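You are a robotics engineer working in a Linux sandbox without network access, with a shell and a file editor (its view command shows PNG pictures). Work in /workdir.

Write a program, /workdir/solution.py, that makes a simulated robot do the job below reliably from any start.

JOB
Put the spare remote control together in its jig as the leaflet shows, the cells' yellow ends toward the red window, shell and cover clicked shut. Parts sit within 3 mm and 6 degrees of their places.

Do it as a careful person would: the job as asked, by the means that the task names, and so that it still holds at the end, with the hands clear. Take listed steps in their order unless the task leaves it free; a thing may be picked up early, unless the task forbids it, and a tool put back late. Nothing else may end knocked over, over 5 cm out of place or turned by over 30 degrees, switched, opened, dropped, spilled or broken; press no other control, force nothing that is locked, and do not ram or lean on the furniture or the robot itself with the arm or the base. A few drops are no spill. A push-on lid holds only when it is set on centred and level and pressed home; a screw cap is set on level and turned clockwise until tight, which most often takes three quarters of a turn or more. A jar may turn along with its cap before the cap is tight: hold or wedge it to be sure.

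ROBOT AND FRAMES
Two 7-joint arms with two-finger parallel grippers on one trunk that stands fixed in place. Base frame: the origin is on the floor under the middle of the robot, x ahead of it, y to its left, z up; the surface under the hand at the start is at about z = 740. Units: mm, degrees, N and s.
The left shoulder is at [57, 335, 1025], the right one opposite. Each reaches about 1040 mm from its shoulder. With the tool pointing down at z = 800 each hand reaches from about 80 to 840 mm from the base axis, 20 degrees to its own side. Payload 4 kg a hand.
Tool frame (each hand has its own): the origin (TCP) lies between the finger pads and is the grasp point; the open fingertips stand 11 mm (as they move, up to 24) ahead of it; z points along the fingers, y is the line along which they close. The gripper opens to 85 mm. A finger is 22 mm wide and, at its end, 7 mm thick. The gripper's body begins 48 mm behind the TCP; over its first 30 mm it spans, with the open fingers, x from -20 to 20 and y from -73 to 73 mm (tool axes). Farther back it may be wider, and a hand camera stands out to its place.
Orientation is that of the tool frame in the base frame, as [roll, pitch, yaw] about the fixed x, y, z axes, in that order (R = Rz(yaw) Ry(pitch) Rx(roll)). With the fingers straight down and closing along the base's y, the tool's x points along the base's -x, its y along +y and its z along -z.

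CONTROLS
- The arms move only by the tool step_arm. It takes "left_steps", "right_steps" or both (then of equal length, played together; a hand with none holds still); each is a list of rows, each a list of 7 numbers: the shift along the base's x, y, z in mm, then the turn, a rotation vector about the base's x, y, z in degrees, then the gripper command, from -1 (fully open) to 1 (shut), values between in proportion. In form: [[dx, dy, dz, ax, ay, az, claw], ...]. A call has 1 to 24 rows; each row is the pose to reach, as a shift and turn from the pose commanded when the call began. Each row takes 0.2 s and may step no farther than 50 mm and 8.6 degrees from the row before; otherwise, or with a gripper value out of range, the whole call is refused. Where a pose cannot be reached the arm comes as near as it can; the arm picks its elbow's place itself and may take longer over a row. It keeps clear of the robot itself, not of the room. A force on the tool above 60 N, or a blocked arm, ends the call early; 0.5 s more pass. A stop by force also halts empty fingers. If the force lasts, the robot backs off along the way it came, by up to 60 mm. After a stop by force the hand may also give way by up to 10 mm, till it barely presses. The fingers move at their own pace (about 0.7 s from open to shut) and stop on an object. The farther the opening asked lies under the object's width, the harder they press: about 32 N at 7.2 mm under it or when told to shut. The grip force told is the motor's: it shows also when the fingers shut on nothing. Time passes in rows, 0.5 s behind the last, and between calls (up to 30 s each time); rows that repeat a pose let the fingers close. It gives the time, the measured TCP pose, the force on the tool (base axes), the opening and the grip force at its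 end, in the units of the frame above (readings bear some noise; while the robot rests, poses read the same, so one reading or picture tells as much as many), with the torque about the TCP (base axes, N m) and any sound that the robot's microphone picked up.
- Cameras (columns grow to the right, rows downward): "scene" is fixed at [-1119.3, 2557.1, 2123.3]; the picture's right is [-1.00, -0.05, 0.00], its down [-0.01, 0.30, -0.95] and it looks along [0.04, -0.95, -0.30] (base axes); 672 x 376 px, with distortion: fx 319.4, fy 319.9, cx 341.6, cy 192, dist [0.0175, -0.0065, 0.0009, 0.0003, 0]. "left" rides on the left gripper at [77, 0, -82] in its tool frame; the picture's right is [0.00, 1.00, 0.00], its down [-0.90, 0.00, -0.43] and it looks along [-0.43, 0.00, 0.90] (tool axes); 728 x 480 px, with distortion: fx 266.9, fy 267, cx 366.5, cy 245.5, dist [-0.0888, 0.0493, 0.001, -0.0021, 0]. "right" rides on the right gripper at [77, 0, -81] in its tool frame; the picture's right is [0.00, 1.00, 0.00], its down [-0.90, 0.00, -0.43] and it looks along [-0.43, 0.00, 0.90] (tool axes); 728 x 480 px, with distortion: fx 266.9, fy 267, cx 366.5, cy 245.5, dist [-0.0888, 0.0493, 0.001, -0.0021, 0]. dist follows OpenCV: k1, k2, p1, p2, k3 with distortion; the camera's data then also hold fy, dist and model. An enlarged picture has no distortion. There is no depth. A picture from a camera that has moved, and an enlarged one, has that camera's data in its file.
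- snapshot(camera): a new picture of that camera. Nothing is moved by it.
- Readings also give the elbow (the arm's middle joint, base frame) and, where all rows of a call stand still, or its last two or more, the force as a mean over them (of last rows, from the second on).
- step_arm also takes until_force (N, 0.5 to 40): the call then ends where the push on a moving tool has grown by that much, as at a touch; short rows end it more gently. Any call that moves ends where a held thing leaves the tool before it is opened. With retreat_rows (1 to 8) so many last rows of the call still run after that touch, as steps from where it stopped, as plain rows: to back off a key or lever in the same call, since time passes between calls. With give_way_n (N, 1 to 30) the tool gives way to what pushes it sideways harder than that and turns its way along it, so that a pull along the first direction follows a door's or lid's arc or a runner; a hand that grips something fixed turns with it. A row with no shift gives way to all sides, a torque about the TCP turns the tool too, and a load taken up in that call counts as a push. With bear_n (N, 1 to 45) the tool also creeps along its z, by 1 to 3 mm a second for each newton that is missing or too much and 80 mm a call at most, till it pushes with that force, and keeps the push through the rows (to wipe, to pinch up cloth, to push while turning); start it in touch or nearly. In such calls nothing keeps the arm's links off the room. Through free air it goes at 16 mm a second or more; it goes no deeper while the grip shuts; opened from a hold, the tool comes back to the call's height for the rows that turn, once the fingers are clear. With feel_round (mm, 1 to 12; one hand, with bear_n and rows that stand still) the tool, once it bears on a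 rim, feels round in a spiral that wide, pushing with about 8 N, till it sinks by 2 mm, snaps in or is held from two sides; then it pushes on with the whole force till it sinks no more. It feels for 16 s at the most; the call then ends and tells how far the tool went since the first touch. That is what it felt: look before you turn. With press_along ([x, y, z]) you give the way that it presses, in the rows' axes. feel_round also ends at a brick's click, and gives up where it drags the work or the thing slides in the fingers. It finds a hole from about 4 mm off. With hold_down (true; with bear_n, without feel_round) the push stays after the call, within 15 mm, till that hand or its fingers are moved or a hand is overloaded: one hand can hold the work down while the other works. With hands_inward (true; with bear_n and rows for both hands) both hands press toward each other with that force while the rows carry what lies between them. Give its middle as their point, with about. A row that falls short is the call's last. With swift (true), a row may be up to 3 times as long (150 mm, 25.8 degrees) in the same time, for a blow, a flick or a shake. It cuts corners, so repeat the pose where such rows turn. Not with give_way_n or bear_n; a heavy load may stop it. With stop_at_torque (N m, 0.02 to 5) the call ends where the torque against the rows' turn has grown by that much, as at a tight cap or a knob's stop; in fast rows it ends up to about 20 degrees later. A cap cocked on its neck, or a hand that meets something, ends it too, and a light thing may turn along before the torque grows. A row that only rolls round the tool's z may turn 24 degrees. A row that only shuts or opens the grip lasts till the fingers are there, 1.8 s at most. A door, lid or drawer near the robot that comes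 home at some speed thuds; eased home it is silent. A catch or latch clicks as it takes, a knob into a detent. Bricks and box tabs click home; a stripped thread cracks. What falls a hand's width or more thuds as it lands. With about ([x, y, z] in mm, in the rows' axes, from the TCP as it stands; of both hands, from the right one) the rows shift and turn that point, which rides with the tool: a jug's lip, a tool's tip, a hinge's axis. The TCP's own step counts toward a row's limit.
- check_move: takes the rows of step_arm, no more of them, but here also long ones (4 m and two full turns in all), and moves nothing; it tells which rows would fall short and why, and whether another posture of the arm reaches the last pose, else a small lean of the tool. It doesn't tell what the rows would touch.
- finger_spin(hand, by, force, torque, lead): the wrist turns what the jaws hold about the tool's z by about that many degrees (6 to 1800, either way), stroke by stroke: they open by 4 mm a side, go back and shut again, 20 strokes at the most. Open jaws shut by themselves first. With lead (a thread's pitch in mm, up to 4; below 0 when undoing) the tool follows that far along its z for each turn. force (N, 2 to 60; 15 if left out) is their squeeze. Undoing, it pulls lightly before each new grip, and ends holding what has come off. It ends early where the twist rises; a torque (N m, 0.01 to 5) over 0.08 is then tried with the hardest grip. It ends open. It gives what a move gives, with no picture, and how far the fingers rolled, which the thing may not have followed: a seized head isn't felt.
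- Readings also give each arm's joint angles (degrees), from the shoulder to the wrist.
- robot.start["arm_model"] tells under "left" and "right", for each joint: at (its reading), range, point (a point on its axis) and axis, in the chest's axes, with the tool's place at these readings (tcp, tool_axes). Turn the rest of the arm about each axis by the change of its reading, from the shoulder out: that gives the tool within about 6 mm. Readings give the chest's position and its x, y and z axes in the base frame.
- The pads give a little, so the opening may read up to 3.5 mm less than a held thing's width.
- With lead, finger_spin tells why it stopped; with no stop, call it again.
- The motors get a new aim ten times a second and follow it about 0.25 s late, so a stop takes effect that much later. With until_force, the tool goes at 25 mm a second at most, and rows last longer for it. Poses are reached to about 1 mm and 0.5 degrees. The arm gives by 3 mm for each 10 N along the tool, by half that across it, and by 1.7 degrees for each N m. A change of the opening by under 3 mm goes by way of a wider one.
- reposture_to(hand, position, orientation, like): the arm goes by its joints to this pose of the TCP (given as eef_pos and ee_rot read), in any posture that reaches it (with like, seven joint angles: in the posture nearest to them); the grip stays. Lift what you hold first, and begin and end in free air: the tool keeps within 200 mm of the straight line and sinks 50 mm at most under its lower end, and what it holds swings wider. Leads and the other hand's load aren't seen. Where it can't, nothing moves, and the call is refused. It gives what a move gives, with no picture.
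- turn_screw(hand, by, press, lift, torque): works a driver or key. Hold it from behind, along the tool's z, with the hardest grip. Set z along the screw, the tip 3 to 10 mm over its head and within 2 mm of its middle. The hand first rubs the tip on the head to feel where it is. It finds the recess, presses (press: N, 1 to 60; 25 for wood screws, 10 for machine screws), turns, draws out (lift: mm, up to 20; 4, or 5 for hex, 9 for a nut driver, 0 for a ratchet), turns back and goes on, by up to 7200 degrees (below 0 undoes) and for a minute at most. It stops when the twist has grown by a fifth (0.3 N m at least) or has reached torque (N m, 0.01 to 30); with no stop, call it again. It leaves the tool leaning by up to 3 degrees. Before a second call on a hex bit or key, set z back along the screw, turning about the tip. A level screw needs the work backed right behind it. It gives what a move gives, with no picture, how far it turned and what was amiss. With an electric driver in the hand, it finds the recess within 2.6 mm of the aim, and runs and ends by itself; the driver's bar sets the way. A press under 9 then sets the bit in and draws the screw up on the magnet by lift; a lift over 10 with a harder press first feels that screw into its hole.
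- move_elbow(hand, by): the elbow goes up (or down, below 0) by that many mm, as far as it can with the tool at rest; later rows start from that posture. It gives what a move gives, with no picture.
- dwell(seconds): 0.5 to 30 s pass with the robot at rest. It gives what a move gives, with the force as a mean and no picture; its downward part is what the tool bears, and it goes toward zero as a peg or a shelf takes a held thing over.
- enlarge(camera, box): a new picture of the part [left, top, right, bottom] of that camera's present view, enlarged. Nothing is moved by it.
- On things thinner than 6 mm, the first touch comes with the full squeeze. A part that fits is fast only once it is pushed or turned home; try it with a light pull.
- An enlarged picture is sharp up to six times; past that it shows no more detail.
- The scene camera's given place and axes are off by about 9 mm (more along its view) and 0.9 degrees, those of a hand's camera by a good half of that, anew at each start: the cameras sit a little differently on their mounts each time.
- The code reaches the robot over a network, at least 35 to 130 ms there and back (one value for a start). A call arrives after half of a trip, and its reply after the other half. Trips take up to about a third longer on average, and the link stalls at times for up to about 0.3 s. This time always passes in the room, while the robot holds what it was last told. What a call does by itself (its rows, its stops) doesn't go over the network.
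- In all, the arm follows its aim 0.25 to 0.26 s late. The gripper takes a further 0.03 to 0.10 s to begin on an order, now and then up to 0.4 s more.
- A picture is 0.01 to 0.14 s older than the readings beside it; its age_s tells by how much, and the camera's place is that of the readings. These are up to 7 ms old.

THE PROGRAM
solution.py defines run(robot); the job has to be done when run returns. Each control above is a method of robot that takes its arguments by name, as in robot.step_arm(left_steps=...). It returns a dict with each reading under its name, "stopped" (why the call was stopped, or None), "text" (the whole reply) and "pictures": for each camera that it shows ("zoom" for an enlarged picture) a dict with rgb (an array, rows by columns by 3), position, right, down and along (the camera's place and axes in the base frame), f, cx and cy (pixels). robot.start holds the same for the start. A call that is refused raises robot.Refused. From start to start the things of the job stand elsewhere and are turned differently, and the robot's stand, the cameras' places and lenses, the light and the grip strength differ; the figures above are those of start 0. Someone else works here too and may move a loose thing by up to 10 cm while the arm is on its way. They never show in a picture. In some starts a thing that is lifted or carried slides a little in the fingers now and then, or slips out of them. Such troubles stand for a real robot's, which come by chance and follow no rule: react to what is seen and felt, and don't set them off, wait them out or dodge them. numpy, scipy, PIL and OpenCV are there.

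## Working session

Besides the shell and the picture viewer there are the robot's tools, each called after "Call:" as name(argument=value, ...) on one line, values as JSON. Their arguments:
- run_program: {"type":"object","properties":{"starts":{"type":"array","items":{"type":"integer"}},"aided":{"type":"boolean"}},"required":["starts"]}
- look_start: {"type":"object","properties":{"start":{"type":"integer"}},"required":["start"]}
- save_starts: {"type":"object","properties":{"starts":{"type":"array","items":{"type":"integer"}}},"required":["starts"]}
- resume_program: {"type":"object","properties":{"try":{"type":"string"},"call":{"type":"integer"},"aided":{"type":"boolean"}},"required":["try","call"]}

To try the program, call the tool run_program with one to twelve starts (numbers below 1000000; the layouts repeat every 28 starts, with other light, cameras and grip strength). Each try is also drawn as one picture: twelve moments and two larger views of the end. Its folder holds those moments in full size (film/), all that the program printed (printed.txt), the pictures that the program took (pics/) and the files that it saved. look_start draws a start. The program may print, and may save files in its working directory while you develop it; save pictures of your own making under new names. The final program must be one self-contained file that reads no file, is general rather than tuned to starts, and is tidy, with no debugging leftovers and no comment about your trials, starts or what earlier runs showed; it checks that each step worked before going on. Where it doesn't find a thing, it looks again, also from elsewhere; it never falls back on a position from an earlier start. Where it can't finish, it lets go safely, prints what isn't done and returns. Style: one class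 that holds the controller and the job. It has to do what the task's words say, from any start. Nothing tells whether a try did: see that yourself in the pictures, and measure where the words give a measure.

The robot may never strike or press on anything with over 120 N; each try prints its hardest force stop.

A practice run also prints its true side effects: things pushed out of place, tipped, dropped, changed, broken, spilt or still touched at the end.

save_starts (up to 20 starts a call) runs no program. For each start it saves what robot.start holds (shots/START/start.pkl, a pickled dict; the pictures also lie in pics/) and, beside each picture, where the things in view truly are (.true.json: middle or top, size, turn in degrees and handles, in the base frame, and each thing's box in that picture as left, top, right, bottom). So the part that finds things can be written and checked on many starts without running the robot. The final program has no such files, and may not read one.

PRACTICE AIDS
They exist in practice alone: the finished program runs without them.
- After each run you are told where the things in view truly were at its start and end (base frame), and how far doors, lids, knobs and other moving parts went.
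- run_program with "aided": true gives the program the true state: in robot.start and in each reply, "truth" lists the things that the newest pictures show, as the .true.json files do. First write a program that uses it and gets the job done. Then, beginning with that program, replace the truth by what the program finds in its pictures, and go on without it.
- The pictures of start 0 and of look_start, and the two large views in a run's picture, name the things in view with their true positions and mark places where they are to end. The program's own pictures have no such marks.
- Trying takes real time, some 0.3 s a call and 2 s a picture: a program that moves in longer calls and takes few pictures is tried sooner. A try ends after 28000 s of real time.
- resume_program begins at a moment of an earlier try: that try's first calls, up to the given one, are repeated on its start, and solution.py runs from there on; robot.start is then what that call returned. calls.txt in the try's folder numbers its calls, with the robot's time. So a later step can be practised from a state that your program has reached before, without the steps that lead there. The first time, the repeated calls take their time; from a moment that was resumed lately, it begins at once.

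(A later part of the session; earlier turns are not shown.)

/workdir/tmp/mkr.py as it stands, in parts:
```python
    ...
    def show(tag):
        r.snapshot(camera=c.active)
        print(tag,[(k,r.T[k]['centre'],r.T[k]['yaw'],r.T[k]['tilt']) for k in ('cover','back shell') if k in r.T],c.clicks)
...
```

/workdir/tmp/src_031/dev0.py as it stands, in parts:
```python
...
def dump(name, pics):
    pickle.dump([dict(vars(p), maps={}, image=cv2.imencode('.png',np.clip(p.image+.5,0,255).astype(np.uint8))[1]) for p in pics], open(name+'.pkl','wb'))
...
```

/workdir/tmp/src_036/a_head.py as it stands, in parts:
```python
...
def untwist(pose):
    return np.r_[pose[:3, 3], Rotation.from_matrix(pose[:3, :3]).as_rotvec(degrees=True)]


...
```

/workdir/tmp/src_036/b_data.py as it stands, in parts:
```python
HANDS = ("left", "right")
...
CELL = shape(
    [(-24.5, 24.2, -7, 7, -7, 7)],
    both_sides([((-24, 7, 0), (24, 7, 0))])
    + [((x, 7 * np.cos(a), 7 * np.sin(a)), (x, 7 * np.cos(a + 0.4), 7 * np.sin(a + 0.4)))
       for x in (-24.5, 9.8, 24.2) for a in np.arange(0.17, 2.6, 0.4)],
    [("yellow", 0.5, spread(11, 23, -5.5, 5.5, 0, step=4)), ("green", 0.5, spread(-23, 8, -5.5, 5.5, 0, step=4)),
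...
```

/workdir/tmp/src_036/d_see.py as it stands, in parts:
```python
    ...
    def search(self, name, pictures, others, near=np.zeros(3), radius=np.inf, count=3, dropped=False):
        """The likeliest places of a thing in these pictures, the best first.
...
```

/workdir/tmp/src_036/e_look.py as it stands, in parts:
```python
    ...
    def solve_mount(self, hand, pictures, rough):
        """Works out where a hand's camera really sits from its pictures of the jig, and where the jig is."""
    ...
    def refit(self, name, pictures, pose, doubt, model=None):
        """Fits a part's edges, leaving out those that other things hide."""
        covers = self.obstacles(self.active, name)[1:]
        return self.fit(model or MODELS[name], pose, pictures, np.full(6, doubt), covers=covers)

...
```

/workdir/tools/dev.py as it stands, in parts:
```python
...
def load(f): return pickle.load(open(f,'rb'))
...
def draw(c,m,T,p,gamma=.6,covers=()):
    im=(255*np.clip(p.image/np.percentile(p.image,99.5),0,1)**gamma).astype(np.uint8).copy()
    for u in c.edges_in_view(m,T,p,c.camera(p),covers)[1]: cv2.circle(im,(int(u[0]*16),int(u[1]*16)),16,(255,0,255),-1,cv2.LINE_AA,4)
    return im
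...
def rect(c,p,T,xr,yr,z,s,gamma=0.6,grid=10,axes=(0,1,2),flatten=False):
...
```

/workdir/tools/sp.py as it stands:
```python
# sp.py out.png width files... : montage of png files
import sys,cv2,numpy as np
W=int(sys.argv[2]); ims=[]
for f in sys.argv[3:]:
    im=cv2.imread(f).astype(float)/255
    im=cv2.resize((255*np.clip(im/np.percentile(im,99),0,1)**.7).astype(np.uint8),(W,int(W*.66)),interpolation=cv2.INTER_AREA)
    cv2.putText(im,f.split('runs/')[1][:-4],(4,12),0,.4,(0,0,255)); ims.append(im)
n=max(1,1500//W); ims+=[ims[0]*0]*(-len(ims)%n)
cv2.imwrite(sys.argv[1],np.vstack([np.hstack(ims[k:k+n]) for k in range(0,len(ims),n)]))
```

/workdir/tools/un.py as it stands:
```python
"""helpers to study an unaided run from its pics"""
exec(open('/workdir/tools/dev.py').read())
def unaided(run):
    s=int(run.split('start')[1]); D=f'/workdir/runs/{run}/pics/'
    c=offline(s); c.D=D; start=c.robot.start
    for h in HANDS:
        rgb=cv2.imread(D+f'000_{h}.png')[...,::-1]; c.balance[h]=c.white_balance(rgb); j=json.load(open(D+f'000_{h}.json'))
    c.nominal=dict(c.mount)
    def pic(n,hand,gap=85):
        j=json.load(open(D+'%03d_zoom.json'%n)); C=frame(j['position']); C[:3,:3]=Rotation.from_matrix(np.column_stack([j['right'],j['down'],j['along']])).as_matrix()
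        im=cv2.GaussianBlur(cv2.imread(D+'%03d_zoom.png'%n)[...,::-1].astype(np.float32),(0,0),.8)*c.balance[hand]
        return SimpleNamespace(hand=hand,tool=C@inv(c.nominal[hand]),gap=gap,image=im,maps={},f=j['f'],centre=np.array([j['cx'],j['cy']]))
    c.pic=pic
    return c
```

```bash
cd /workdir; export OMP_NUM_THREADS=1; cat > tmp/q142.py <<'E'
exec(open('/workdir/tools/un.py').read())
c=unaided('036_start142')
import glob
def hand_of(n):
    j=json.load(open(c.D+'%03d_zoom.json'%n)); return j
print({k:v for k,v in hand_of(27).items()})
for n in (506,509,512,518,521,524,527,533,535,550,553,557,560,563,566,576,579,582,588,591,595,599,602,605,611,613,620):
    j=hand_of(n); p=np.array(j['position']); a=np.array(j['along'])+np.array(j['right'])*(364-j['cx'])/j['f']+np.array(j['down'])*(240-j['cy'])/j['f']
    print(n,p,p+a*(775-p[2])/a[2], j.get('time_s'))
E
python3 tmp/q142.py; grep -c enlarge runs/036_start142/calls.txt; ls runs/036_start142/pics/*zoom.png | wc -l; ls runs/036_start142/pics | grep -v zoom | head
```

```text
{'position': [549.4, 13.8, 917.6], 'right': [0.1665, 0.986, -0.0037], 'down': [0.8893, -0.1486, 0.4327], 'along': [0.4261, -0.0754, -0.9016], 'f': 321.6, 'cx': 363.7, 'cy': 258.0, 'age_s': 0.033}
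506 [494.8 -67.1 880.9] [478.53 -14.07 775.  ] None
509 [541.6  25.1 882.6] [490.31   3.97 775.  ] None
512 [442.6  55.6 882.1] [474.15  11.36 775.  ] None
518 [597.5 144.5 918.4] [628.82  79.72 775.  ] None
521 [683.4 130.1 918.3] [627.88  86.45 775.  ] None
524 [667.  27. 919.] [634.44  90.32 775.  ] None
527 [478.3  77.3 885.8] [474.69  13.87 775.  ] None
533 [478.1  78.1 887.2] [472.84  -9.88 775.  ] None
535 [641.4 136.6 906.1] [630.96  31.43 775.  ] None
550 [630.4 124.7 920.3] [640.04  55.74 775.  ] None
553 [709.3  55.2 920.1] [637.76  65.29 775.  ] None
557 [629.4 125.2 920. ] [644.16  52.6  775.  ] None
560 [708.7  55.5 920.4] [634.12  66.   775.  ] None
563 [626.5  -8.5 918.4] [655.84  58.5  775.  ] None
566 [540.3  59.1 899.2] [646.4   52.22 775.  ] None
576 [574.5  35.8 926.4] [634.27  51.42 775.  ] None
579 [671.   -1.9 925.9] [631.35  58.63 775.  ] None
582 [690.9 102.3 925.2] [640.87  65.3  775.  ] None
588 [630.  124.3 919.9] [639.61  55.58 775.  ] None
591 [709.4  55.5 920.9] [637.39  65.35 775.  ] None
595 [730.2 -40.  876.2] [753.38 -83.15 775.  ] None
599 [ 811.3 -102.6  888.3] [775.93 -95.38 775.  ] None
602 [ 735.8 -171.8  872.6] [ 765.67 -119.13  775.  ] None
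605 [815.5 -66.9 892.6] [775.26 -86.82 775.  ] None
611 [821.  -62.2 893.2] [761.46 -92.63 775.  ] None
613 [533.5  30.5 875. ] [482.33   7.41 775.  ] None
620 [515.8 -56.4 881.8] [491.23  -8.32 775.  ] None
166
166
000_left.json
000_left.png
000_right.json
000_right.png
000_scene.json
000_scene.png
```

```bash
cd /workdir; export OMP_NUM_THREADS=1; cat > tmp/q142.py <<'E'
exec(open('/workdir/tools/un.py').read())
c=unaided('036_start142'); c.note=lambda *a:None
ov=[c.pic(n,'left') for n in (6,8,11)]+[c.pic(n,'right') for n in (16,18,20,23)]
c.bench=(-800,900)
jig=c.search('jig',ov,{})[0].pose
c.things['jig']=c.solve_mount('right',[c.pic(n,'right') for n in (27,31,34,38,42,47)],jig).pose
c.things['jig']=c.solve_mount('left',[c.pic(n,'left') for n in (52,57,60,63,67,72)],c.things['jig']).pose
print(show(c.things['jig']))
c.things['front shell']=c.seat('front shell'); c.things['back shell']=c.seat('back shell')
pickle.dump((c.mount,c.things),open('tmp/q142.pkl','wb'))
for hand in HANDS:
  for ns in ((353,356),(360,363),(550,553),(588,591),(557,560,563),(576,579,582)):
    P=[c.pic(n,hand) for n in ns]
    for name in ('back shell','first cell'):
        seat=c.seat(name); f=c.refit(name,P,seat,(2,2,0.02,2,2,2))
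        print(hand,ns,name,untwist(inv(seat)@f.pose),round(f.quality,2))
E
python3 tmp/q142.py
```

```text
[629.69   1.08 740.  ] ypr [-89.99   0.01  -0.  ]
left (353, 356) back shell [-0.15 -1.53  0.    0.47  0.44 -0.95] 0.28
left (353, 356) first cell [-0.57 -1.65  0.   -0.02  0.76 -0.69] 0.41
left (360, 363) back shell [ 0. -0.  0.  0.  0.  0.] 0.0
left (360, 363) first cell [0. 0. 0. 0. 0. 0.] 0.0
left (550, 553) back shell [0.45 0.8  0.   0.56 0.01 0.35] 0.61
left (550, 553) first cell [ 1.2   0.47 -0.   -0.01 -0.56  0.66] 0.71
left (588, 591) back shell [ 0.08  0.77  0.    1.79  1.   -0.17] 0.54
left (588, 591) first cell [ 1.02  0.06  0.   -0.03 -0.41  0.25] 0.84
left (557, 560, 563) back shell [ 0.64  0.58  0.    0.72 -0.13  0.17] 0.73
left (557, 560, 563) first cell [ 1.29  0.51  0.   -0.02  0.46 -0.34] 0.8
left (576, 579, 582) back shell [0.69 0.51 0.   0.89 0.14 0.03] 0.68
left (576, 579, 582) first cell [ 0.69  0.59  0.    0.   -0.48  0.01] 0.75
right (353, 356) back shell [ 2.32  0.16  0.    0.96 -0.18  0.31] 0.88
right (353, 356) first cell [ 1.34 -0.21 -0.   -0.   -0.05  0.5 ] 0.59
right (360, 363) back shell [ 0. -0.  0.  0.  0.  0.] 0.0
right (360, 363) first cell [0. 0. 0. 0. 0. 0.] 0.0
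right (550, 553) back shell [-0.13 -0.91 -0.    0.08 -0.54 -0.27] 0.33
right (550, 553) first cell [0.52 0.84 0.   0.   0.08 0.08] 0.36
right (588, 591) back shell [-0.24 -1.36 -0.   -0.26 -0.25 -0.63] 0.32
right (588, 591) first cell [ 0.37 -0.   -0.   -0.   -0.1   0.29] 0.4
right (557, 560, 563) back shell [-0.72  0.53  0.   -1.12  0.35  0.03] 0.35
right (557, 560, 563) first cell [-0.36  0.81  0.    0.01 -0.02 -0.08] 0.43
right (576, 579, 582) back shell [ 0.05  0.18  0.    2.82 -2.06 -0.16] 0.39
right (576, 579, 582) first cell [-0.53  0.86 -0.    0.   -0.06 -2.63] 0.24
```

```bash
cd /workdir; python3 - <<'E'
import glob
pics=sorted(int(f.split('/')[-1].split('_')[0]) for f in glob.glob('runs/036_start142/pics/*_zoom.png'))
k=0
out=[]
for l in open('runs/036_start142/calls.txt'):
    l=l.strip()
    if 'enlarge' in l: l+=' PIC %d'%pics[k]; k+=1
    n=int(l.split()[0])
    if 485<=n<=560: print(l)
E
```

```text
485 1040.4 s step_arm
486 1041.9 s step_arm
487 1042.1 s enlarge PIC 533
488 1044.5 s step_arm
489 1044.7 s enlarge PIC 535
490 1046.0 s step_arm
491 1047.3 s step_arm
492 1048.6 s step_arm
493 1049.9 s step_arm
494 1051.1 s step_arm
495 1053.2 s step_arm
496 1055.3 s step_arm
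497 1057.0 s step_arm
498 1058.4 s step_arm
499 1059.8 s step_arm
500 1063.9 s step_arm
501 1065.3 s step_arm
502 1066.3 s step_arm
503 1066.4 s enlarge PIC 550
504 1072.5 s reposture_to
505 1073.4 s step_arm
506 1073.5 s enlarge PIC 553
507 1074.7 s step_arm
508 1080.7 s reposture_to
509 1081.6 s step_arm
510 1081.7 s enlarge PIC 557
511 1087.8 s reposture_to
512 1088.7 s step_arm
513 1088.8 s enlarge PIC 560
514 1094.8 s reposture_to
515 1095.7 s step_arm
516 1095.8 s enlarge PIC 563
517 1107.1 s reposture_to
518 1108.4 s step_arm
519 1108.5 s enlarge PIC 566
520 1111.0 s step_arm
521 1112.3 s step_arm
522 1113.8 s step_arm
523 1115.7 s step_arm
524 1117.3 s step_arm
525 1118.4 s step_arm
526 1120.0 s step_arm
527 1121.3 s step_arm
528 1121.5 s enlarge PIC 576
529 1127.4 s reposture_to
530 1128.2 s step_arm
531 1128.4 s enlarge PIC 579
532 1134.4 s reposture_to
533 1135.2 s step_arm
534 1135.4 s enlarge PIC 582
535 1140.6 s reposture_to
536 1142.0 s step_arm
537 1146.3 s step_arm
538 1147.5 s step_arm
539 1149.0 s step_arm
540 1149.1 s enlarge PIC 588
541 1155.1 s reposture_to
542 1156.0 s step_arm
543 1156.2 s enlarge PIC 591
544 1159.9 s step_arm
545 1162.2 s reposture_to
546 1165.5 s step_arm
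547 1165.7 s enlarge PIC 595
548 1171.6 s reposture_to
549 1172.6 s step_arm
550 1172.7 s enlarge PIC 599
551 1178.7 s reposture_to
552 1179.5 s step_arm
553 1179.7 s enlarge PIC 602
554 1193.5 s reposture_to
555 1194.9 s step_arm
556 1195.1 s enlarge PIC 605
557 1197.6 s step_arm
558 1198.8 s step_arm
559 1200.7 s step_arm
560 1202.5 s step_arm
```

```bash
cd /workdir; export OMP_NUM_THREADS=1; cat src/f_plan.py | head -40; cat > tmp/q142b.py <<'E'
exec(open('/workdir/tools/un.py').read())
c=unaided('036_start142'); c.note=lambda *a:None
c.mount,c.things=pickle.load(open('tmp/q142.pkl','rb'))
nominal=c.seat('back shell')
for ns in ((158,162),(155,158),(353,356),(409,412),(402,406),(394,398)):
  for hand in HANDS:
    P=[c.pic(n,hand) for n in ns]
    for name in ('front shell','back shell'):
        seat=c.seat(name); f=c.refit(name,P,seat,(2,2,0.02,2,2,2))
        if f.quality>.5: print(hand,ns,name,untwist(inv(seat)@f.pose),round(f.quality,2))
P=[c.pic(n,'right') for n in (353,356)]
c.things['back shell']=c.refit('back shell',P,nominal,(2,2,0.02,2,2,2)).pose
for ns in ((550,553),(588,591)):
    P=[c.pic(n,'left') for n in ns]
    name='first cell'; seat=c.seat(name); f=c.refit(name,P,seat,(2,2,0.02,2,2,2))
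    print(ns,name,untwist(inv(seat)@f.pose),round(f.quality,2))
    ims=[draw(c,CELL,f.pose,p) for p in P]
    cv2.imwrite('tmp/q%d.png'%ns[0],np.hstack(ims)[...,::-1])
E
python3 tmp/q142b.py; python3 tools/sp.py tmp/q.png 1456 tmp/q550.png tmp/q588.png
```

```text
    # ------------------------------------------------------------------ planning

    def seat(self, name):
        """Where a part belongs, going by where its host was last measured."""
        host = PARTS[name].host
        place = self.things[host]
        height = self.table if host == "jig" else self.seat(host)[2, 3]
        return frame((*place[:2, 3], height), heading(place[:3, 0])) @ self.places[name]

    def holds(self, grips, slides, best_lean=0):
        """The ways to hold a part, each with a cost: its grip and the tool's pose in the part's frame."""
        holds, leans = [], [lean for lean in range(-65, 66, 5) if abs(abs(lean) - best_lean) <= 40 - best_lean / 2]
        for grip, turn, lean, slide in product(grips, (0, 180), leans, slides):
            pose = frame(yaw=grip.turn + turn) @ DOWN @ frame(pitch=lean)
            tip = self.tip(grip.width)
            pose[:3, 3] = (grip.at + apply(frame(yaw=grip.turn), (slide, 0, 0))
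                           - apply(pose, (-7 * np.tanh(5 * pose[2, 0]), 0, tip - 3)))
            pose[2, 3] += grip.at[2] - apply(pose, [(-11, 0, tip), (11, 0, tip)])[:, 2].min()
            cost = ((abs(lean) - best_lean) / 12) ** 2 + abs(slide) / 10 + grip.cost
            holds.append(SimpleNamespace(cost=cost, width=grip.width, rise=grip.rise, pose=pose))
        return holds

    def opening_for(self, name, hand, hold, pose):
        """The widest useful opening with which the hand can come down round a part, if there is one."""
        tool, obstacles = pose @ hold.pose, self.obstacles(hand, name)
        if self.reaches(hand, tool, tool @ frame((0, 0, -35)), raised(tool, 35)):
            least = min(1.5, self.clearance(apply(tool, self.tip_points(hold.width, hold.width)), obstacles) - 0.3)
            for opening in hold.width + np.array([16, 10, 6] if least > -0.1 else []):
                if self.clearance(apply(tool, self.tip_points(opening, hold.width)), obstacles) > max(0.1, least):
                    body = self.hand_points(opening)
                    way = np.vstack([apply(tool @ frame((0, 0, -back)), body) for back in (0, 15, 30)])
                    if (self.clearance(way, obstacles) > max(0.1, least)
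                            and self.clearance(way, [(pose, MODELS[name].boxes)]) > 0.5):
                        return opening
        return None

    def plan_move(self, name, start, goals, holds, final=False):
        """The best hand and hold that take a part from one pose to one of the others, if any do."""
        options = []
        for hand, hold in product(HANDS, holds):
left (158, 162) front shell [-0.    0.6  -0.    0.87  0.01  0.02] 0.99
right (158, 162) front shell [ 0.01 -1.17  0.    0.15  0.07  0.25] 0.69
right (158, 162) back shell [-1.79  0.88 -0.    0.75  0.11  0.12] 0.53
left (155, 158) front shell [-0.    0.6  -0.    0.87  0.01  0.02] 0.99
right (155, 158) front shell [ 0.01 -1.17  0.    0.15  0.07  0.25] 0.69
right (353, 356) front shell [-0.    0.2  -0.    0.27 -0.03  0.1 ] 0.95
right (353, 356) back shell [ 2.32  0.16  0.    0.96 -0.18  0.31] 0.88
left (402, 406) front shell [-0.73  0.7  -0.    0.16  0.9  -0.28] 0.92
left (402, 406) back shell [-0.52  0.65 -0.   -0.31  0.77 -0.19] 0.77
right (402, 406) front shell [-0.38  1.12 -0.    1.95  0.96  0.58] 0.59
right (402, 406) back shell [-0.6   0.28 -0.   -0.11 -1.86  0.38] 0.56
left (394, 398) front shell [-0.05  0.15  0.   -1.21  1.17  0.24] 0.98
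left (394, 398) back shell [-0.67  0.27  0.   -1.19  0.26 -0.03] 0.72
right (394, 398) front shell [-0.18 -0.25  0.   -0.01  1.13 -0.24] 0.54
right (394, 398) back shell [ 0.52 -0.42  0.   -2.37  1.94  0.23] 0.64
(550, 553) first cell [-1.02  0.59 -0.   -0.   -0.8   0.37] 0.75
(588, 591) first cell [-1.23  0.22  0.   -0.02 -0.48 -0.03] 0.83/workdir/tmp/_all.py:574: RuntimeWarning: invalid value encountered in matmul
  return frame((x + 300, max(1.35 * y, self.bench[0] + 130), self.table + 200), -90) @ DOWN
Traceback (most recent call last):
  File "/workdir/tools/sp.py", line 7, in <module>
    cv2.putText(im,f.split('runs/')[1][:-4],(4,12),0,.4,(0,0,255)); ims.append(im)
                   ~~~~~~~~~~~~~~~~^^^
IndexError: list index out of range
```

```bash
cd /workdir; export OMP_NUM_THREADS=1; python3 - <<'E'
import glob
pics=sorted(int(f.split('/')[-1].split('_')[0]) for f in glob.glob('runs/036_start142/pics/*_zoom.png'))
k=0; on=False
for l in open('runs/036_start142/calls.txt'):
    l=l.strip()
    if 'enlarge' in l:
        l+=' PIC %d'%pics[k]; k+=1
        if pics[k-1]==329: on=True
        if pics[k-1]==360: on=False
    if on: print(l)
E
cat > tmp/q142c.py <<'E'
exec(open('/workdir/tools/un.py').read())
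c=unaided('036_start142'); c.note=lambda *a:None; c.bench=(-800,900)
c.mount,c.things=pickle.load(open('tmp/q142.pkl','rb'))
nominal=c.seat('back shell'); rows=[]
for n,hand in ((353,'right'),(356,'right'),(394,'left'),(398,'left')):
    p=c.pic(n,hand)
    rows.append(np.hstack([rect(c,p,nominal,(-100,-20),(-32,32),16.5,6),rect(c,p,nominal,(-40,100),(-32,32),19.3,6)]))
cv2.imwrite('tmp/q.png',np.vstack(rows)[...,::-1])
E
python3 tmp/q142c.py
```

```text
291 667.0 s enlarge PIC 329
292 668.5 s step_arm
293 675.7 s reposture_to
294 680.0 s step_arm
295 680.1 s enlarge PIC 333
296 681.3 s step_arm
297 682.5 s step_arm
298 685.7 s step_arm
299 687.0 s step_arm
300 687.8 s step_arm
301 689.1 s step_arm
302 690.4 s step_arm
303 691.6 s step_arm
304 695.0 s step_arm
305 696.7 s step_arm
306 698.1 s step_arm
307 699.6 s step_arm
308 703.6 s step_arm
309 704.9 s step_arm
310 706.0 s step_arm
311 710.3 s step_arm
312 711.6 s step_arm
313 712.7 s step_arm
314 712.9 s enlarge PIC 353
315 718.9 s reposture_to
316 719.8 s step_arm
317 720.0 s enlarge PIC 356
318 727.0 s reposture_to
319 729.1 s step_arm
```

View /workdir/tmp/q.png

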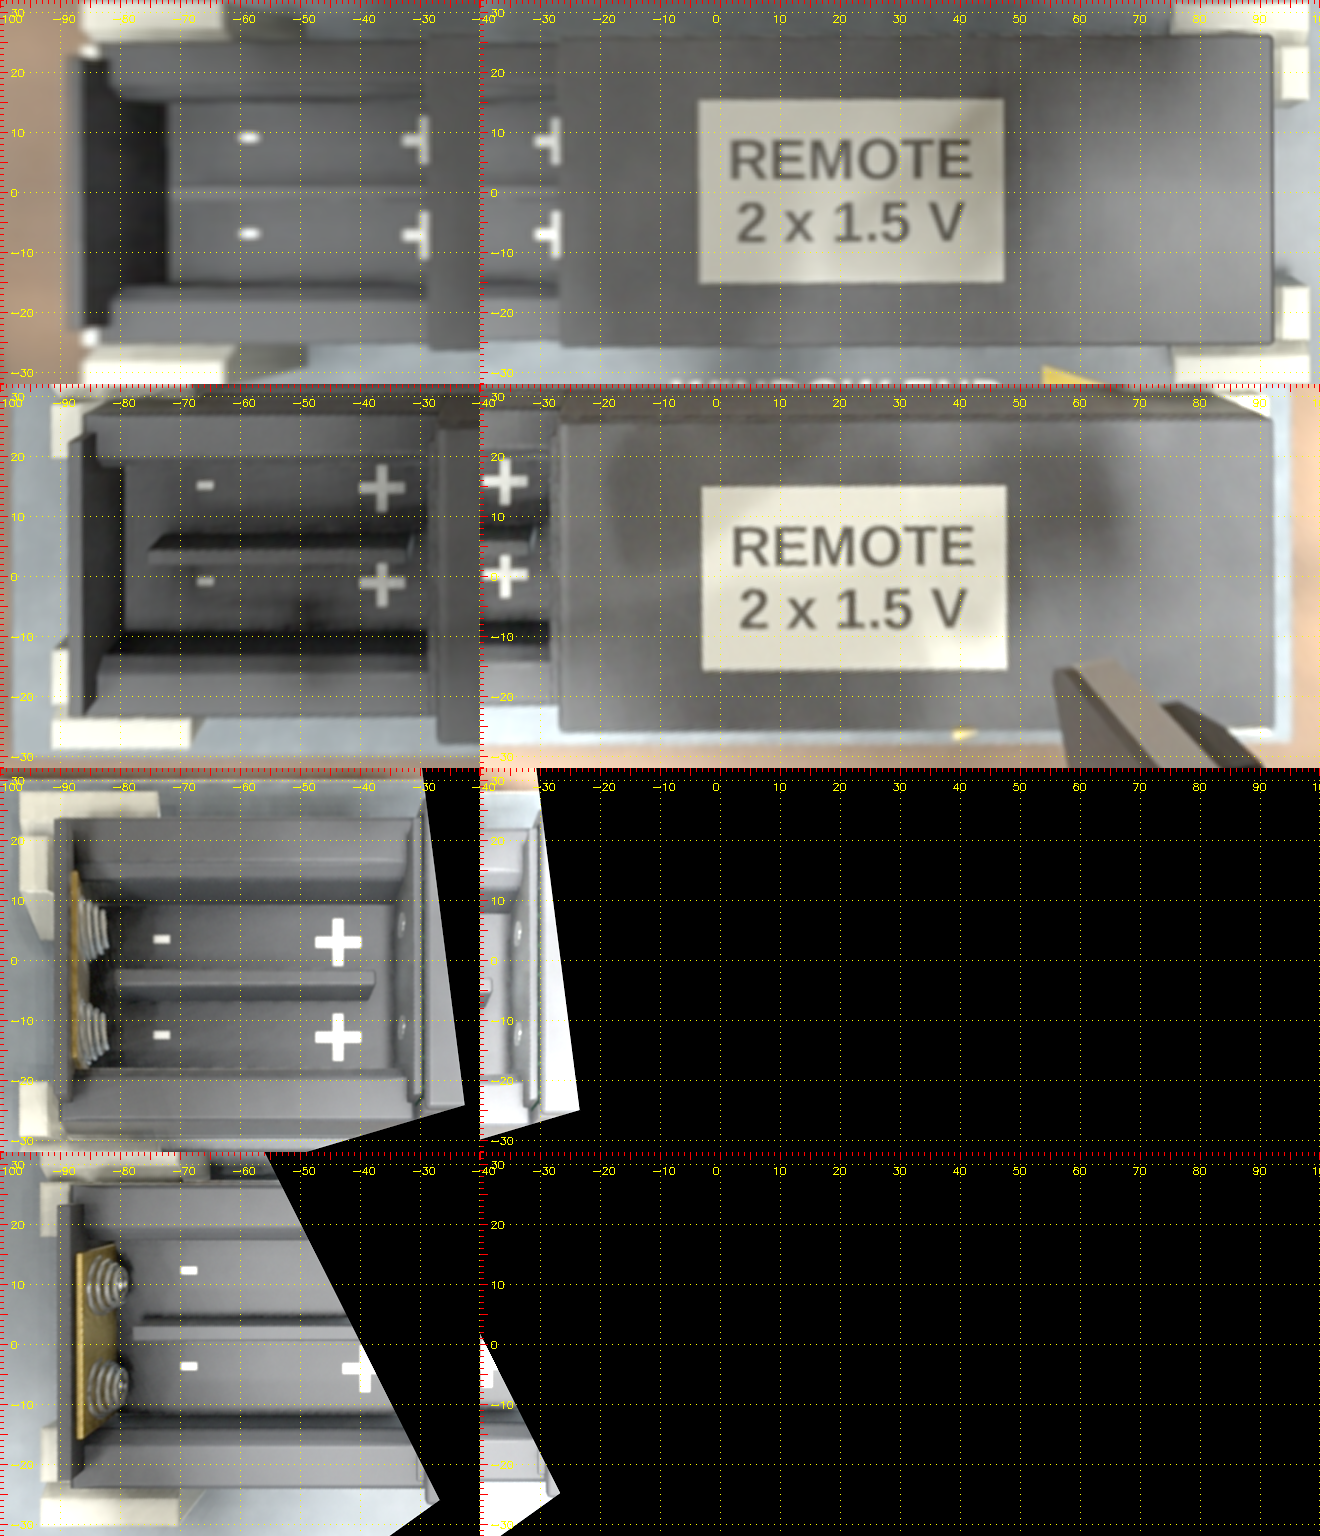

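```bash
cd /workdir; cat src/dev0.py src/dev5.py tools/mk.sh tools/ed.py tools/lg.sh; sed -n 40,133p src/f_plan.py
```

```text
import pickle, time
def dump(name, pics):
    pickle.dump([dict(vars(p), maps={}, image=cv2.imencode('.png',np.clip(p.image+.5,0,255).astype(np.uint8))[1]) for p in pics], open(name+'.pkl','wb'))
NAMES={'remote jig':'jig','rubber keypad':'keypad','green circuit board':'board','red window':'window','spring contact':'spring','battery cell':'first cell','battery cover':'cover'}
def truth(r,d):
    cells=[]
    for t in r.get('truth',[]):
        n=NAMES.get(t['name'],t['name'])
        if 'leaflet' in n: n='leaflet'
        if n=='first cell' and n in d and norm(np.subtract(d[n]['centre'],t['centre']))>8: n='second cell'
        d[n]=t
    return d
def tpose(n,t):
    m=MODELS[n]; return frame(t['centre'],t['yaw'])@frame(-m.middle)
class Tap:
    def __init__(s,r): s.r=r; s.start=r.start; s.T=truth(r.start,{}); s.Refused=r.Refused; s.f=open('log.txt','w'); s.n=0; s.c=None
    def note(s,*a): print(*a,file=s.f,flush=True)
    def __getattr__(s,n):
        def f(**k):
            o=getattr(s.r,n)(**k); truth(o,s.T); s.n+=1
            h=k.get('hand') or ('left' if 'left_steps' in k else 'right')
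            if h+'_elbow' in o:
                r=lambda v,d=0:' '.join(f'{x:.{d}f}' for x in v)
                s.note(s.n,'t%.0f'%o['time_s'],n[:4],h[0],len(k.get(h+'_steps',[])),'P',r(o[h+'_eef_pos'],1),'R',r(o[h+'_ee_rot'],1),'g %.1f'%o[h+'_finger_gap'],'F',r(o[h+'_force']),'J',r(o[h+'_joint angles']),'E',r(o[h+'_elbow']),{a:b for a,b in k.items() if 'steps' not in a and a not in('hand','position','orientation','like')} or '',(o['stopped'] or '')[:70],*[l for l in o['text'].split('\n') if any(w in l.lower() for w in('sound','click','thud','felt','heard','snap','slid'))])
            else: s.note(s.n,n)
            return o
        return f
def fmt(a):
    if isinstance(a,(np.ndarray,list,tuple)): return '['+' '.join(fmt(x) for x in a)+']'
    return '%.2f'%a if isinstance(a,np.float32) else '%.1f'%a if isinstance(a,float) else str(a)[:110]
def _note(self,*a):
    line=' '.join(map(fmt,a))
    if hasattr(self.robot,'note'):
        self.robot.note('##',line); print(self.robot.n,line,file=open('notes.txt','a'))
def _keep(self,name,pics,*more):
    if hasattr(self.robot,'note'):
        name='%04d_%s'%(self.robot.n,name.replace(' ','_')); dump(name,pics)
        pickle.dump(dict(more=more,things=self.things,mount=self.mount,table=self.table,bench=self.bench,T=self.robot.T,held=self.held,claw=self.claw,active=self.active),open(name+'.st','wb'))
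RemoteAssembly.note=_note; RemoteAssembly.keep=_keep
def terr(c,n,pose):
    T=c.robot.T; ks=[k for k in T if k==n or ('cell' in k and 'cell' in n)]
    if not ks: return None
    t=min((T[k] for k in ks),key=lambda t:norm(apply(pose,MODELS[n].middle)-t['centre']))
    return np.r_[apply(pose,MODELS[n].middle)-t['centre'],(heading(pose[:3,0])-t['yaw']+180)%360-180,t['tilt']]
def _terr(c,n,pose):
    e=terr(c,n,pose) if hasattr(c.robot,'T') else None
    return '' if e is None else e
RemoteAssembly.terr=_terr
DROP=0
def _trouble(c,name,e):
    c.bad=getattr(c,'bad',[])+[name+str(e)]
    if 'slipped' not in str(e) and c.bad.count(c.bad[-1])>3: raise Setback('dev stop')
RemoteAssembly.dev_trouble=_trouble
_step=RemoteAssembly.step
def step(c,hand,poses,**o):
    h=c.held
    if h and not hasattr(h,'doom'):
        h.doom=c.rng.random()<DROP/(1+2*c.drops.count(h.name)); h.at=c.rng.choice([3,15,30,50,80,120,200])
    if h and h.doom and not o:
        seat=c.seat(h.name)
        for k,p in enumerate(poses):
            if norm((p@h.pose-seat)[:2,3])<h.at and len(poses)>1:
                h.doom=False; c.drops.append(h.name); aim=c.aim[hand]; claw=c.claw[hand]
                ps=(list(poses)+[poses[-1]]*3)[:k+2][:19]; ps+=[ps[-1]]*5; j=max(0,min(k,17)-1)
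                rows=[[*(q-aim)[:3,3].tolist(),*untwist(q@inv(aim))[3:].tolist(),(1-(h.gap+5)/42.5) if j<=i<j+4 else claw] for i,q in enumerate(ps)]
                c.note('INJECT',h.name,h.at)
                return c.heed(hand,ps[-1],c.robot.step_arm(**{hand+'_steps':rows}))
    return _step(c,hand,poses,**o)
RemoteAssembly.step=step
def run(robot):
    c=RemoteAssembly(Tap(robot)); c.rng=np.random.default_rng(int(abs(robot.start['pictures']['left']['rgb'].sum()))); c.drops=[]
    try: c.assemble()
    finally: print('t',c.now['time_s'],'clicks',c.clicks,'injected',c.drops)
#!/bin/bash
cd /workdir; cat src/[a-h]_*.py "$@" > solution.py; python3 -m py_compile solution.py
def sub(f,*pairs):
    p='/workdir/src/'+f; s=open(p).read()
    for a,b in zip(pairs[::2],pairs[1::2]):
        assert s.count(a)==1,(f,s.count(a),a)
        s=s.replace(a,b)
    open(p,'w').write(s)
def cut(f,start,end,new):
    p='/workdir/src/'+f; s=open(p).read()
    assert s.count(start)==1,(f,start); i=s.index(start); j=s.index(end,i+1) if end else len(s)
    open(p,'w').write(s[:i]+new+s[j:])
#!/bin/bash
# lg.sh run_start from to : log lines between two call numbers
awk -v a=$2 -v b=$3 '$1 ~ /^[0-9]+$/ {n=$1} n>=a && n<=b' runs/$1/log.txt | sed -E 's/stopped in row ([0-9]+) \([a-z]+ hand\): the force.*as mu[c]?/T\1/; s/ E [-0-9]+ [-0-9]+ [-0-9]+//; s/.until_force.: //' | grep -v enlarge | cut -c1-190
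        for hand, hold in product(HANDS, holds):
            if self.reaches(hand, start @ hold.pose):
                cost = hold.cost + self.strain(hand, start @ hold.pose) / 3
                options += [(cost + self.strain(hand, goal @ hold.pose) + rank / 100, hand, hold, goal)
                            for rank, goal in enumerate(goals) if self.reaches(hand, goal @ hold.pose)]
        openings = {}
        for cost, hand, hold, goal in sorted(options, key=lambda option: option[0]):
            if (hand, id(hold)) not in openings:
                openings[hand, id(hold)] = self.opening_for(name, hand, hold, start)
            if openings[hand, id(hold)] and self.reaches(hand, raised(goal @ hold.pose, 35)):
                if final or self.opening_for(name, hand, hold, goal):
                    return SimpleNamespace(cost=cost, hand=hand, hold=hold, opening=openings[hand, id(hold)],
                                           goal=goal, final=final)
        return None

    def free_spots(self, name):
        """Bare places on the bench for a part, beginning with those that both hands reach with ease."""
        model, obstacles, spots = MODELS[name], self.obstacles("left", name)[1:], []
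        radius = norm((model.high - model.low)[:2]) / 2 + 30
        disc = spread(-radius, radius, -radius, radius, 3, step=10)
        disc = disc[norm(disc, axis=1) < radius + 1]
        for spot in sorted(spread(380, 800, -400, 400, self.table, step=20),
                           key=lambda spot: norm(spot[:2] - (490, self.things["jig"][1, 3] / 2))):
            if all(norm(spot - other) > 110 for other in spots) and self.clearance(spot + disc, obstacles) > 5:
                spots.append(spot)
                yield spot - model.low[2] * UP
        raise Setback(f"there is no free place for the {name} that a hand can take it to")

    def plan_stage(self, name, goals, holds, spare, stance=np.eye(4), final=True, aside=False):
        """A move to one of the goals if a good hold allows that, or else to a spot in between.

        Gives None if the fingers can't get round the part at all.
        """
        start = self.things[name]
        if not any(self.opening_for(name, hand, hold, start) for hold, hand in product(holds + spare, HANDS)):
            return None
        direct = None if aside else self.plan_move(name, start, goals, holds, final)
        if direct and direct.cost < 4.5:
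            return direct
        for spot in self.free_spots(name):
            stops = sorted((frame(spot, yaw) @ stance for yaw in range(0, 360, 30)),
                           key=lambda stop: -np.trace(inv(stop) @ start))
            onward = [self.plan_move(name, stop, goals, holds, final) for stop in stops]
            least = min([move.cost for move in onward if move], default=np.inf)
            if direct and direct.cost < least + 2.5:
                return direct
            stops = [stop for stop, move in zip(stops, onward) if move and move.cost < least + 0.3]
            move = self.plan_move(name, start, stops, holds + spare) or direct
            if move:
                return move

    def plan_raising(self, name, model):
        """To right a fallen part, the fingers take it leaning one way and set it down leaning the other.

        A part that lies on its back is set on its edge, so far round that it tips on by itself.
        """
        grips = grips_of([(0, 0.7 * UP, 2 * model.high[1]), (90, 0.7 * UP, 2 * model.high[0])], 2.2)
        swing = min(round(tilt_of(model.stance)), 110)
        holds = self.holds(grips[:1], (model.high[0] - 1.5) * np.array([-1, -0.7, 0.7, 1]), swing / 2)
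        spare = self.holds(grips, (0, -8, 8))
        for hold in holds + spare:
            hold.pose = inv(model.stance) @ hold.pose
        slant = frame(pitch=tilt_of(model.stance) - swing)
        spot = next(self.free_spots(name)) + (1 - apply(slant, MODELS[name].corners)[:, 2].min()) * UP
        return self.plan_stage(name, [frame(spot, yaw) @ slant for yaw in range(0, 360, 30)], holds, spare,
                               model.stance, final=False)

    def plan(self, name, aside):
        """The next move of a part; if it is to go aside, not the one into its place."""
        part, start = PARTS[name], self.things[name]
        model = attitude(name, start)[0]
        if model is not MODELS[name]:
            return self.plan_raising(name, model)
        seats = sorted((self.seat(name) @ frame(yaw=turn) for turn in part.turns),
                       key=lambda seat: -np.trace(inv(seat) @ start))
        return self.plan_stage(name, seats, self.holds(part.grips, part.slides), self.holds(part.spare, part.slides),
                               aside=aside)

    def plan_drag(self, name):
        """A level shift that takes a part to its place, if that is close by, or else to where it has more room."""
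        pose, model = self.things[name], MODELS[name]
        if self.near_seat(name, pose, 9, 20):
            return (self.seat(name) - pose)[:3, 3] * (1, 1, 0)
        heights = self.height_map(self.things_but(name))
        body, middle = apply(pose, model.bulk), apply(pose, model.middle)
        around = middle + spread(-30, 30, -30, 30, 0, step=2)

        def crowding(shift):
            rubs = np.mean([heights(body + share * shift) > body[:, 2] + 1.5 for share in (0.25, 0.5, 0.75, 1)])
            return 20 * rubs + np.mean(heights(around + shift) > middle[2])

        return min((apply(frame(yaw=yaw), (length, 0, 0)) for yaw in range(0, 360, 15) for length in (10, 20, 30)),
                   key=crowding)
```

```bash
cd /workdir; grep -H "set back shell" runs/0{2,3}*/notes.txt | cut -c1-150 | tail -40; for s in 141 145; do python3 - $s <<'E'
import glob,sys,json,numpy as np
s=sys.argv[1]
pics=sorted(int(f.split('/')[-1].split('_')[0]) for f in glob.glob(f'runs/036_start{s}/pics/*_zoom.png'))
k=0; n=0; out=[]
for l in open(f'runs/036_start{s}/calls.txt'):
    n+=1
    if 'enlarge' in l:
        j=json.load(open(f'runs/036_start{s}/pics/%03d_zoom.json'%pics[k])); p=np.array(j['position']); a=np.array(j['along'])+np.array(j['right'])*(364-j['cx'])/j['f']+np.array(j['down'])*(240-j['cy'])/j['f']; q=p+a*(775-p[2])/a[2]
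        out.append('+%d %d(%.0f,%.0f)'%(n,pics[k],q[0],q[1])); k+=1; n=0
print(s,' '.join(out[60:]))
E
done
```

```text
runs/020_start28/notes.txt:270 set back shell [-0.4 0.3 1.7 1.5 -0.0 0.2] 0.78 truth [0.6 -0.7 -1.7 0.1 0.0]
runs/020_start28/notes.txt:281 set back shell [-0.1 0.2 0.5 1.6 0.4 0.0] 0.85 truth [0.6 -0.7 0.3 0.1 0.0]
runs/020_start30/notes.txt:291 set back shell [0.1 0.6 1.4 1.6 0.1 -0.0] 0.86 truth [-0.1 0.3 -1.7 0.0 0.0]
runs/020_start30/notes.txt:303 set back shell [0.7 0.7 0.4 0.9 0.0 0.2] 0.87 truth [-1.1 0.3 0.3 0.0 0.0]
runs/020_start32/notes.txt:316 set back shell [-0.3 -0.2 0.1 1.8 0.3 -0.1] 0.86 truth [-0.3 0.0 0.3 0.3 0.0]
runs/020_start32/notes.txt:328 set back shell [-0.0 0.6 0.2 1.5 1.1 -0.2] 0.90 truth [-0.3 0.0 0.3 0.3 0.0]
runs/025_start37/notes.txt:486 set back shell [-0.3 0.3 -0.0 1.5 1.0 -0.3] 0.77 truth [0.2 -0.2 0.3 -0.3 0.0]
runs/025_start38/notes.txt:302 set back shell [-0.3 0.5 0.0 1.3 0.2 0.2] 0.86 truth [0.2 0.5 0.3 -0.3 0.0]
runs/025_start40/notes.txt:365 set back shell [-0.2 0.1 -0.0 1.1 0.3 0.1] 0.87 truth [0.4 0.3 0.3 -0.2 0.0]
runs/025_start41/notes.txt:316 set back shell [0.2 0.5 0.0 1.4 0.1 0.1] 0.89 truth [0.0 -0.3 0.3 -0.0 0.0]
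runs/025_start42/notes.txt:508 set back shell [1.0 0.2 0.0 1.4 -0.1 -0.3] 0.69 truth [-0.4 0.0 0.3 0.1 0.0]
runs/028_start44/notes.txt:381 set back shell [-0.1 -0.2 0.0 1.6 0.3 0.0] 0.90 truth [0.5 -0.7 0.3 0.0 0.0]
runs/028_start45/notes.txt:443 set back shell [-0.3 0.2 0.0 1.3 0.3 -0.1] 0.88 truth [-0.2 -0.5 0.3 -0.0 0.0]
runs/028_start46/notes.txt:449 set back shell [0.1 0.3 0.0 1.1 -0.1 0.1] 0.82 truth [-0.5 -0.3 0.3 0.1 0.0]
runs/030_start47/notes.txt:330 set back shell [1.3 0.5 -0.0 1.5 0.5 -0.2] 0.77 truth [-0.0 -0.0 0.3 0.4 0.0]
runs/030_start48/notes.txt:307 set back shell [-0.4 0.4 0.0 0.8 0.1 0.0] 0.71 truth [0.1 -1.2 0.3 0.1 0.0]
runs/030_start49/notes.txt:276 set back shell [0.2 0.9 -0.0 1.1 -0.1 0.2] 0.89 truth [-1.4 0.3 0.3 -0.2 0.0]
runs/030_start50/notes.txt:251 set back shell [0.7 0.8 0.0 1.1 -0.0 -0.3] 0.73 truth [0.4 -0.5 0.3 0.2 0.0]
runs/030_start52/notes.txt:306 set back shell [1.4 1.1 0.0 1.2 -0.3 0.0] 0.87 truth [-0.0 0.4 0.3 -0.1 0.0]
runs/030_start67/notes.txt:241 set back shell [0.7 0.4 0.0 0.8 -0.0 -0.3] 0.73 truth [-0.5 0.5 0.3 0.2 0.0]
runs/030_start70/notes.txt:288 set back shell [0.7 -0.5 0.0 1.3 -0.1 0.0] 0.88 truth [0.5 0.5 0.3 0.0 0.0]
141 +3 274(494,-140) +3 277(510,-141) +3 280(510,-124) +4 285(514,-137) +6 291(492,-131) +2 293(558,134) +11 305(583,137) +3 308(579,135) +3 311(579,137) +2 313(583,140) +3 316(576,134) +3 320(588,134) +4 324(583,107) +11 336(586,139) +3 339(571,133) +3 342(577,135) +3 345(576,132) +6 351(548,124) +2 354(564,133) +11 365(584,136) +3 368(579,134) +3 371(580,137) +2 374(703,-60) +4 378(719,-51) +3 381(711,-35) +5 386(731,-52) +7 394(711,-60) +4 398(579,125) +14 412(594,110) +4 417(588,108) +3 420(438,-8) +3 423(447,-29) +3 426(428,-32) +3 429(438,-36) +6 435(430,-15) +4 440(574,88) +17 457(569,110) +3 460(570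,107) +4 464(561,-136) +3 468(584,-132) +3 471(574,-103) +5 476(572,-102) +7 483(570,-125) +2 485(584,96) +12 498(588,112) +3 501(579,112)
145 +6 279(492,-17) +6 285(488,-34) +3 288(519,-11) +3 292(448,19) +3 295(456,22) +6 301(462,23) +3 304(693,21) +18 323(682,34) +3 326(689,-10) +3 330(530,-135) +3 333(562,-133) +3 336(555,-100) +5 341(554,-105) +7 349(546,-125) +4 353(662,83) +13 367(684,87) +3 370(682,85) +3 373(680,85) +2 375(684,88) +3 378(678,84) +3 381(689,84) +4 386(678,79) +10 396(677,99) +3 399(681,81) +3 402(677,86) +7 410(684,79) +3 413(676,77) +3 416(681,72) +7 424(674,102) +3 427(681,86) +3 430(679,87) +7 437(682,81) +3 440(679,77) +3 444(683,69) +3 447(681,83) +9 456(710,86) +2 458(700,90) +10 468(677,89) +3 471(680,84) +3 475(685,83) +6 481(575,-214) +3 484(600,-211) +3 487(604,-238) +4 492(564,-226) +6 498(601,-221) +5 504(692,37) +26 531(692,38) +38 570(695,61) +3 573(690,57) +3 576(810,43) +3 579(821,20) +3 582(802,9) +4 586(787,-20) +7 593(802,13) +4 598(474,-43) +6 604(488,-21) +3 607(491,16) +3 610(463,10) +4 614(467,-17) +8 622(465,4) +4 627(674,40) +15 642(677,61) +3 645(673,57) +3 648(491,-344) +3 651(523,-366) +3 654(492,-394) +3 658(513,-362) +6 664(507,-371) +2 666(689,55) +17 683(673,58) +3 686(685,53)
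```

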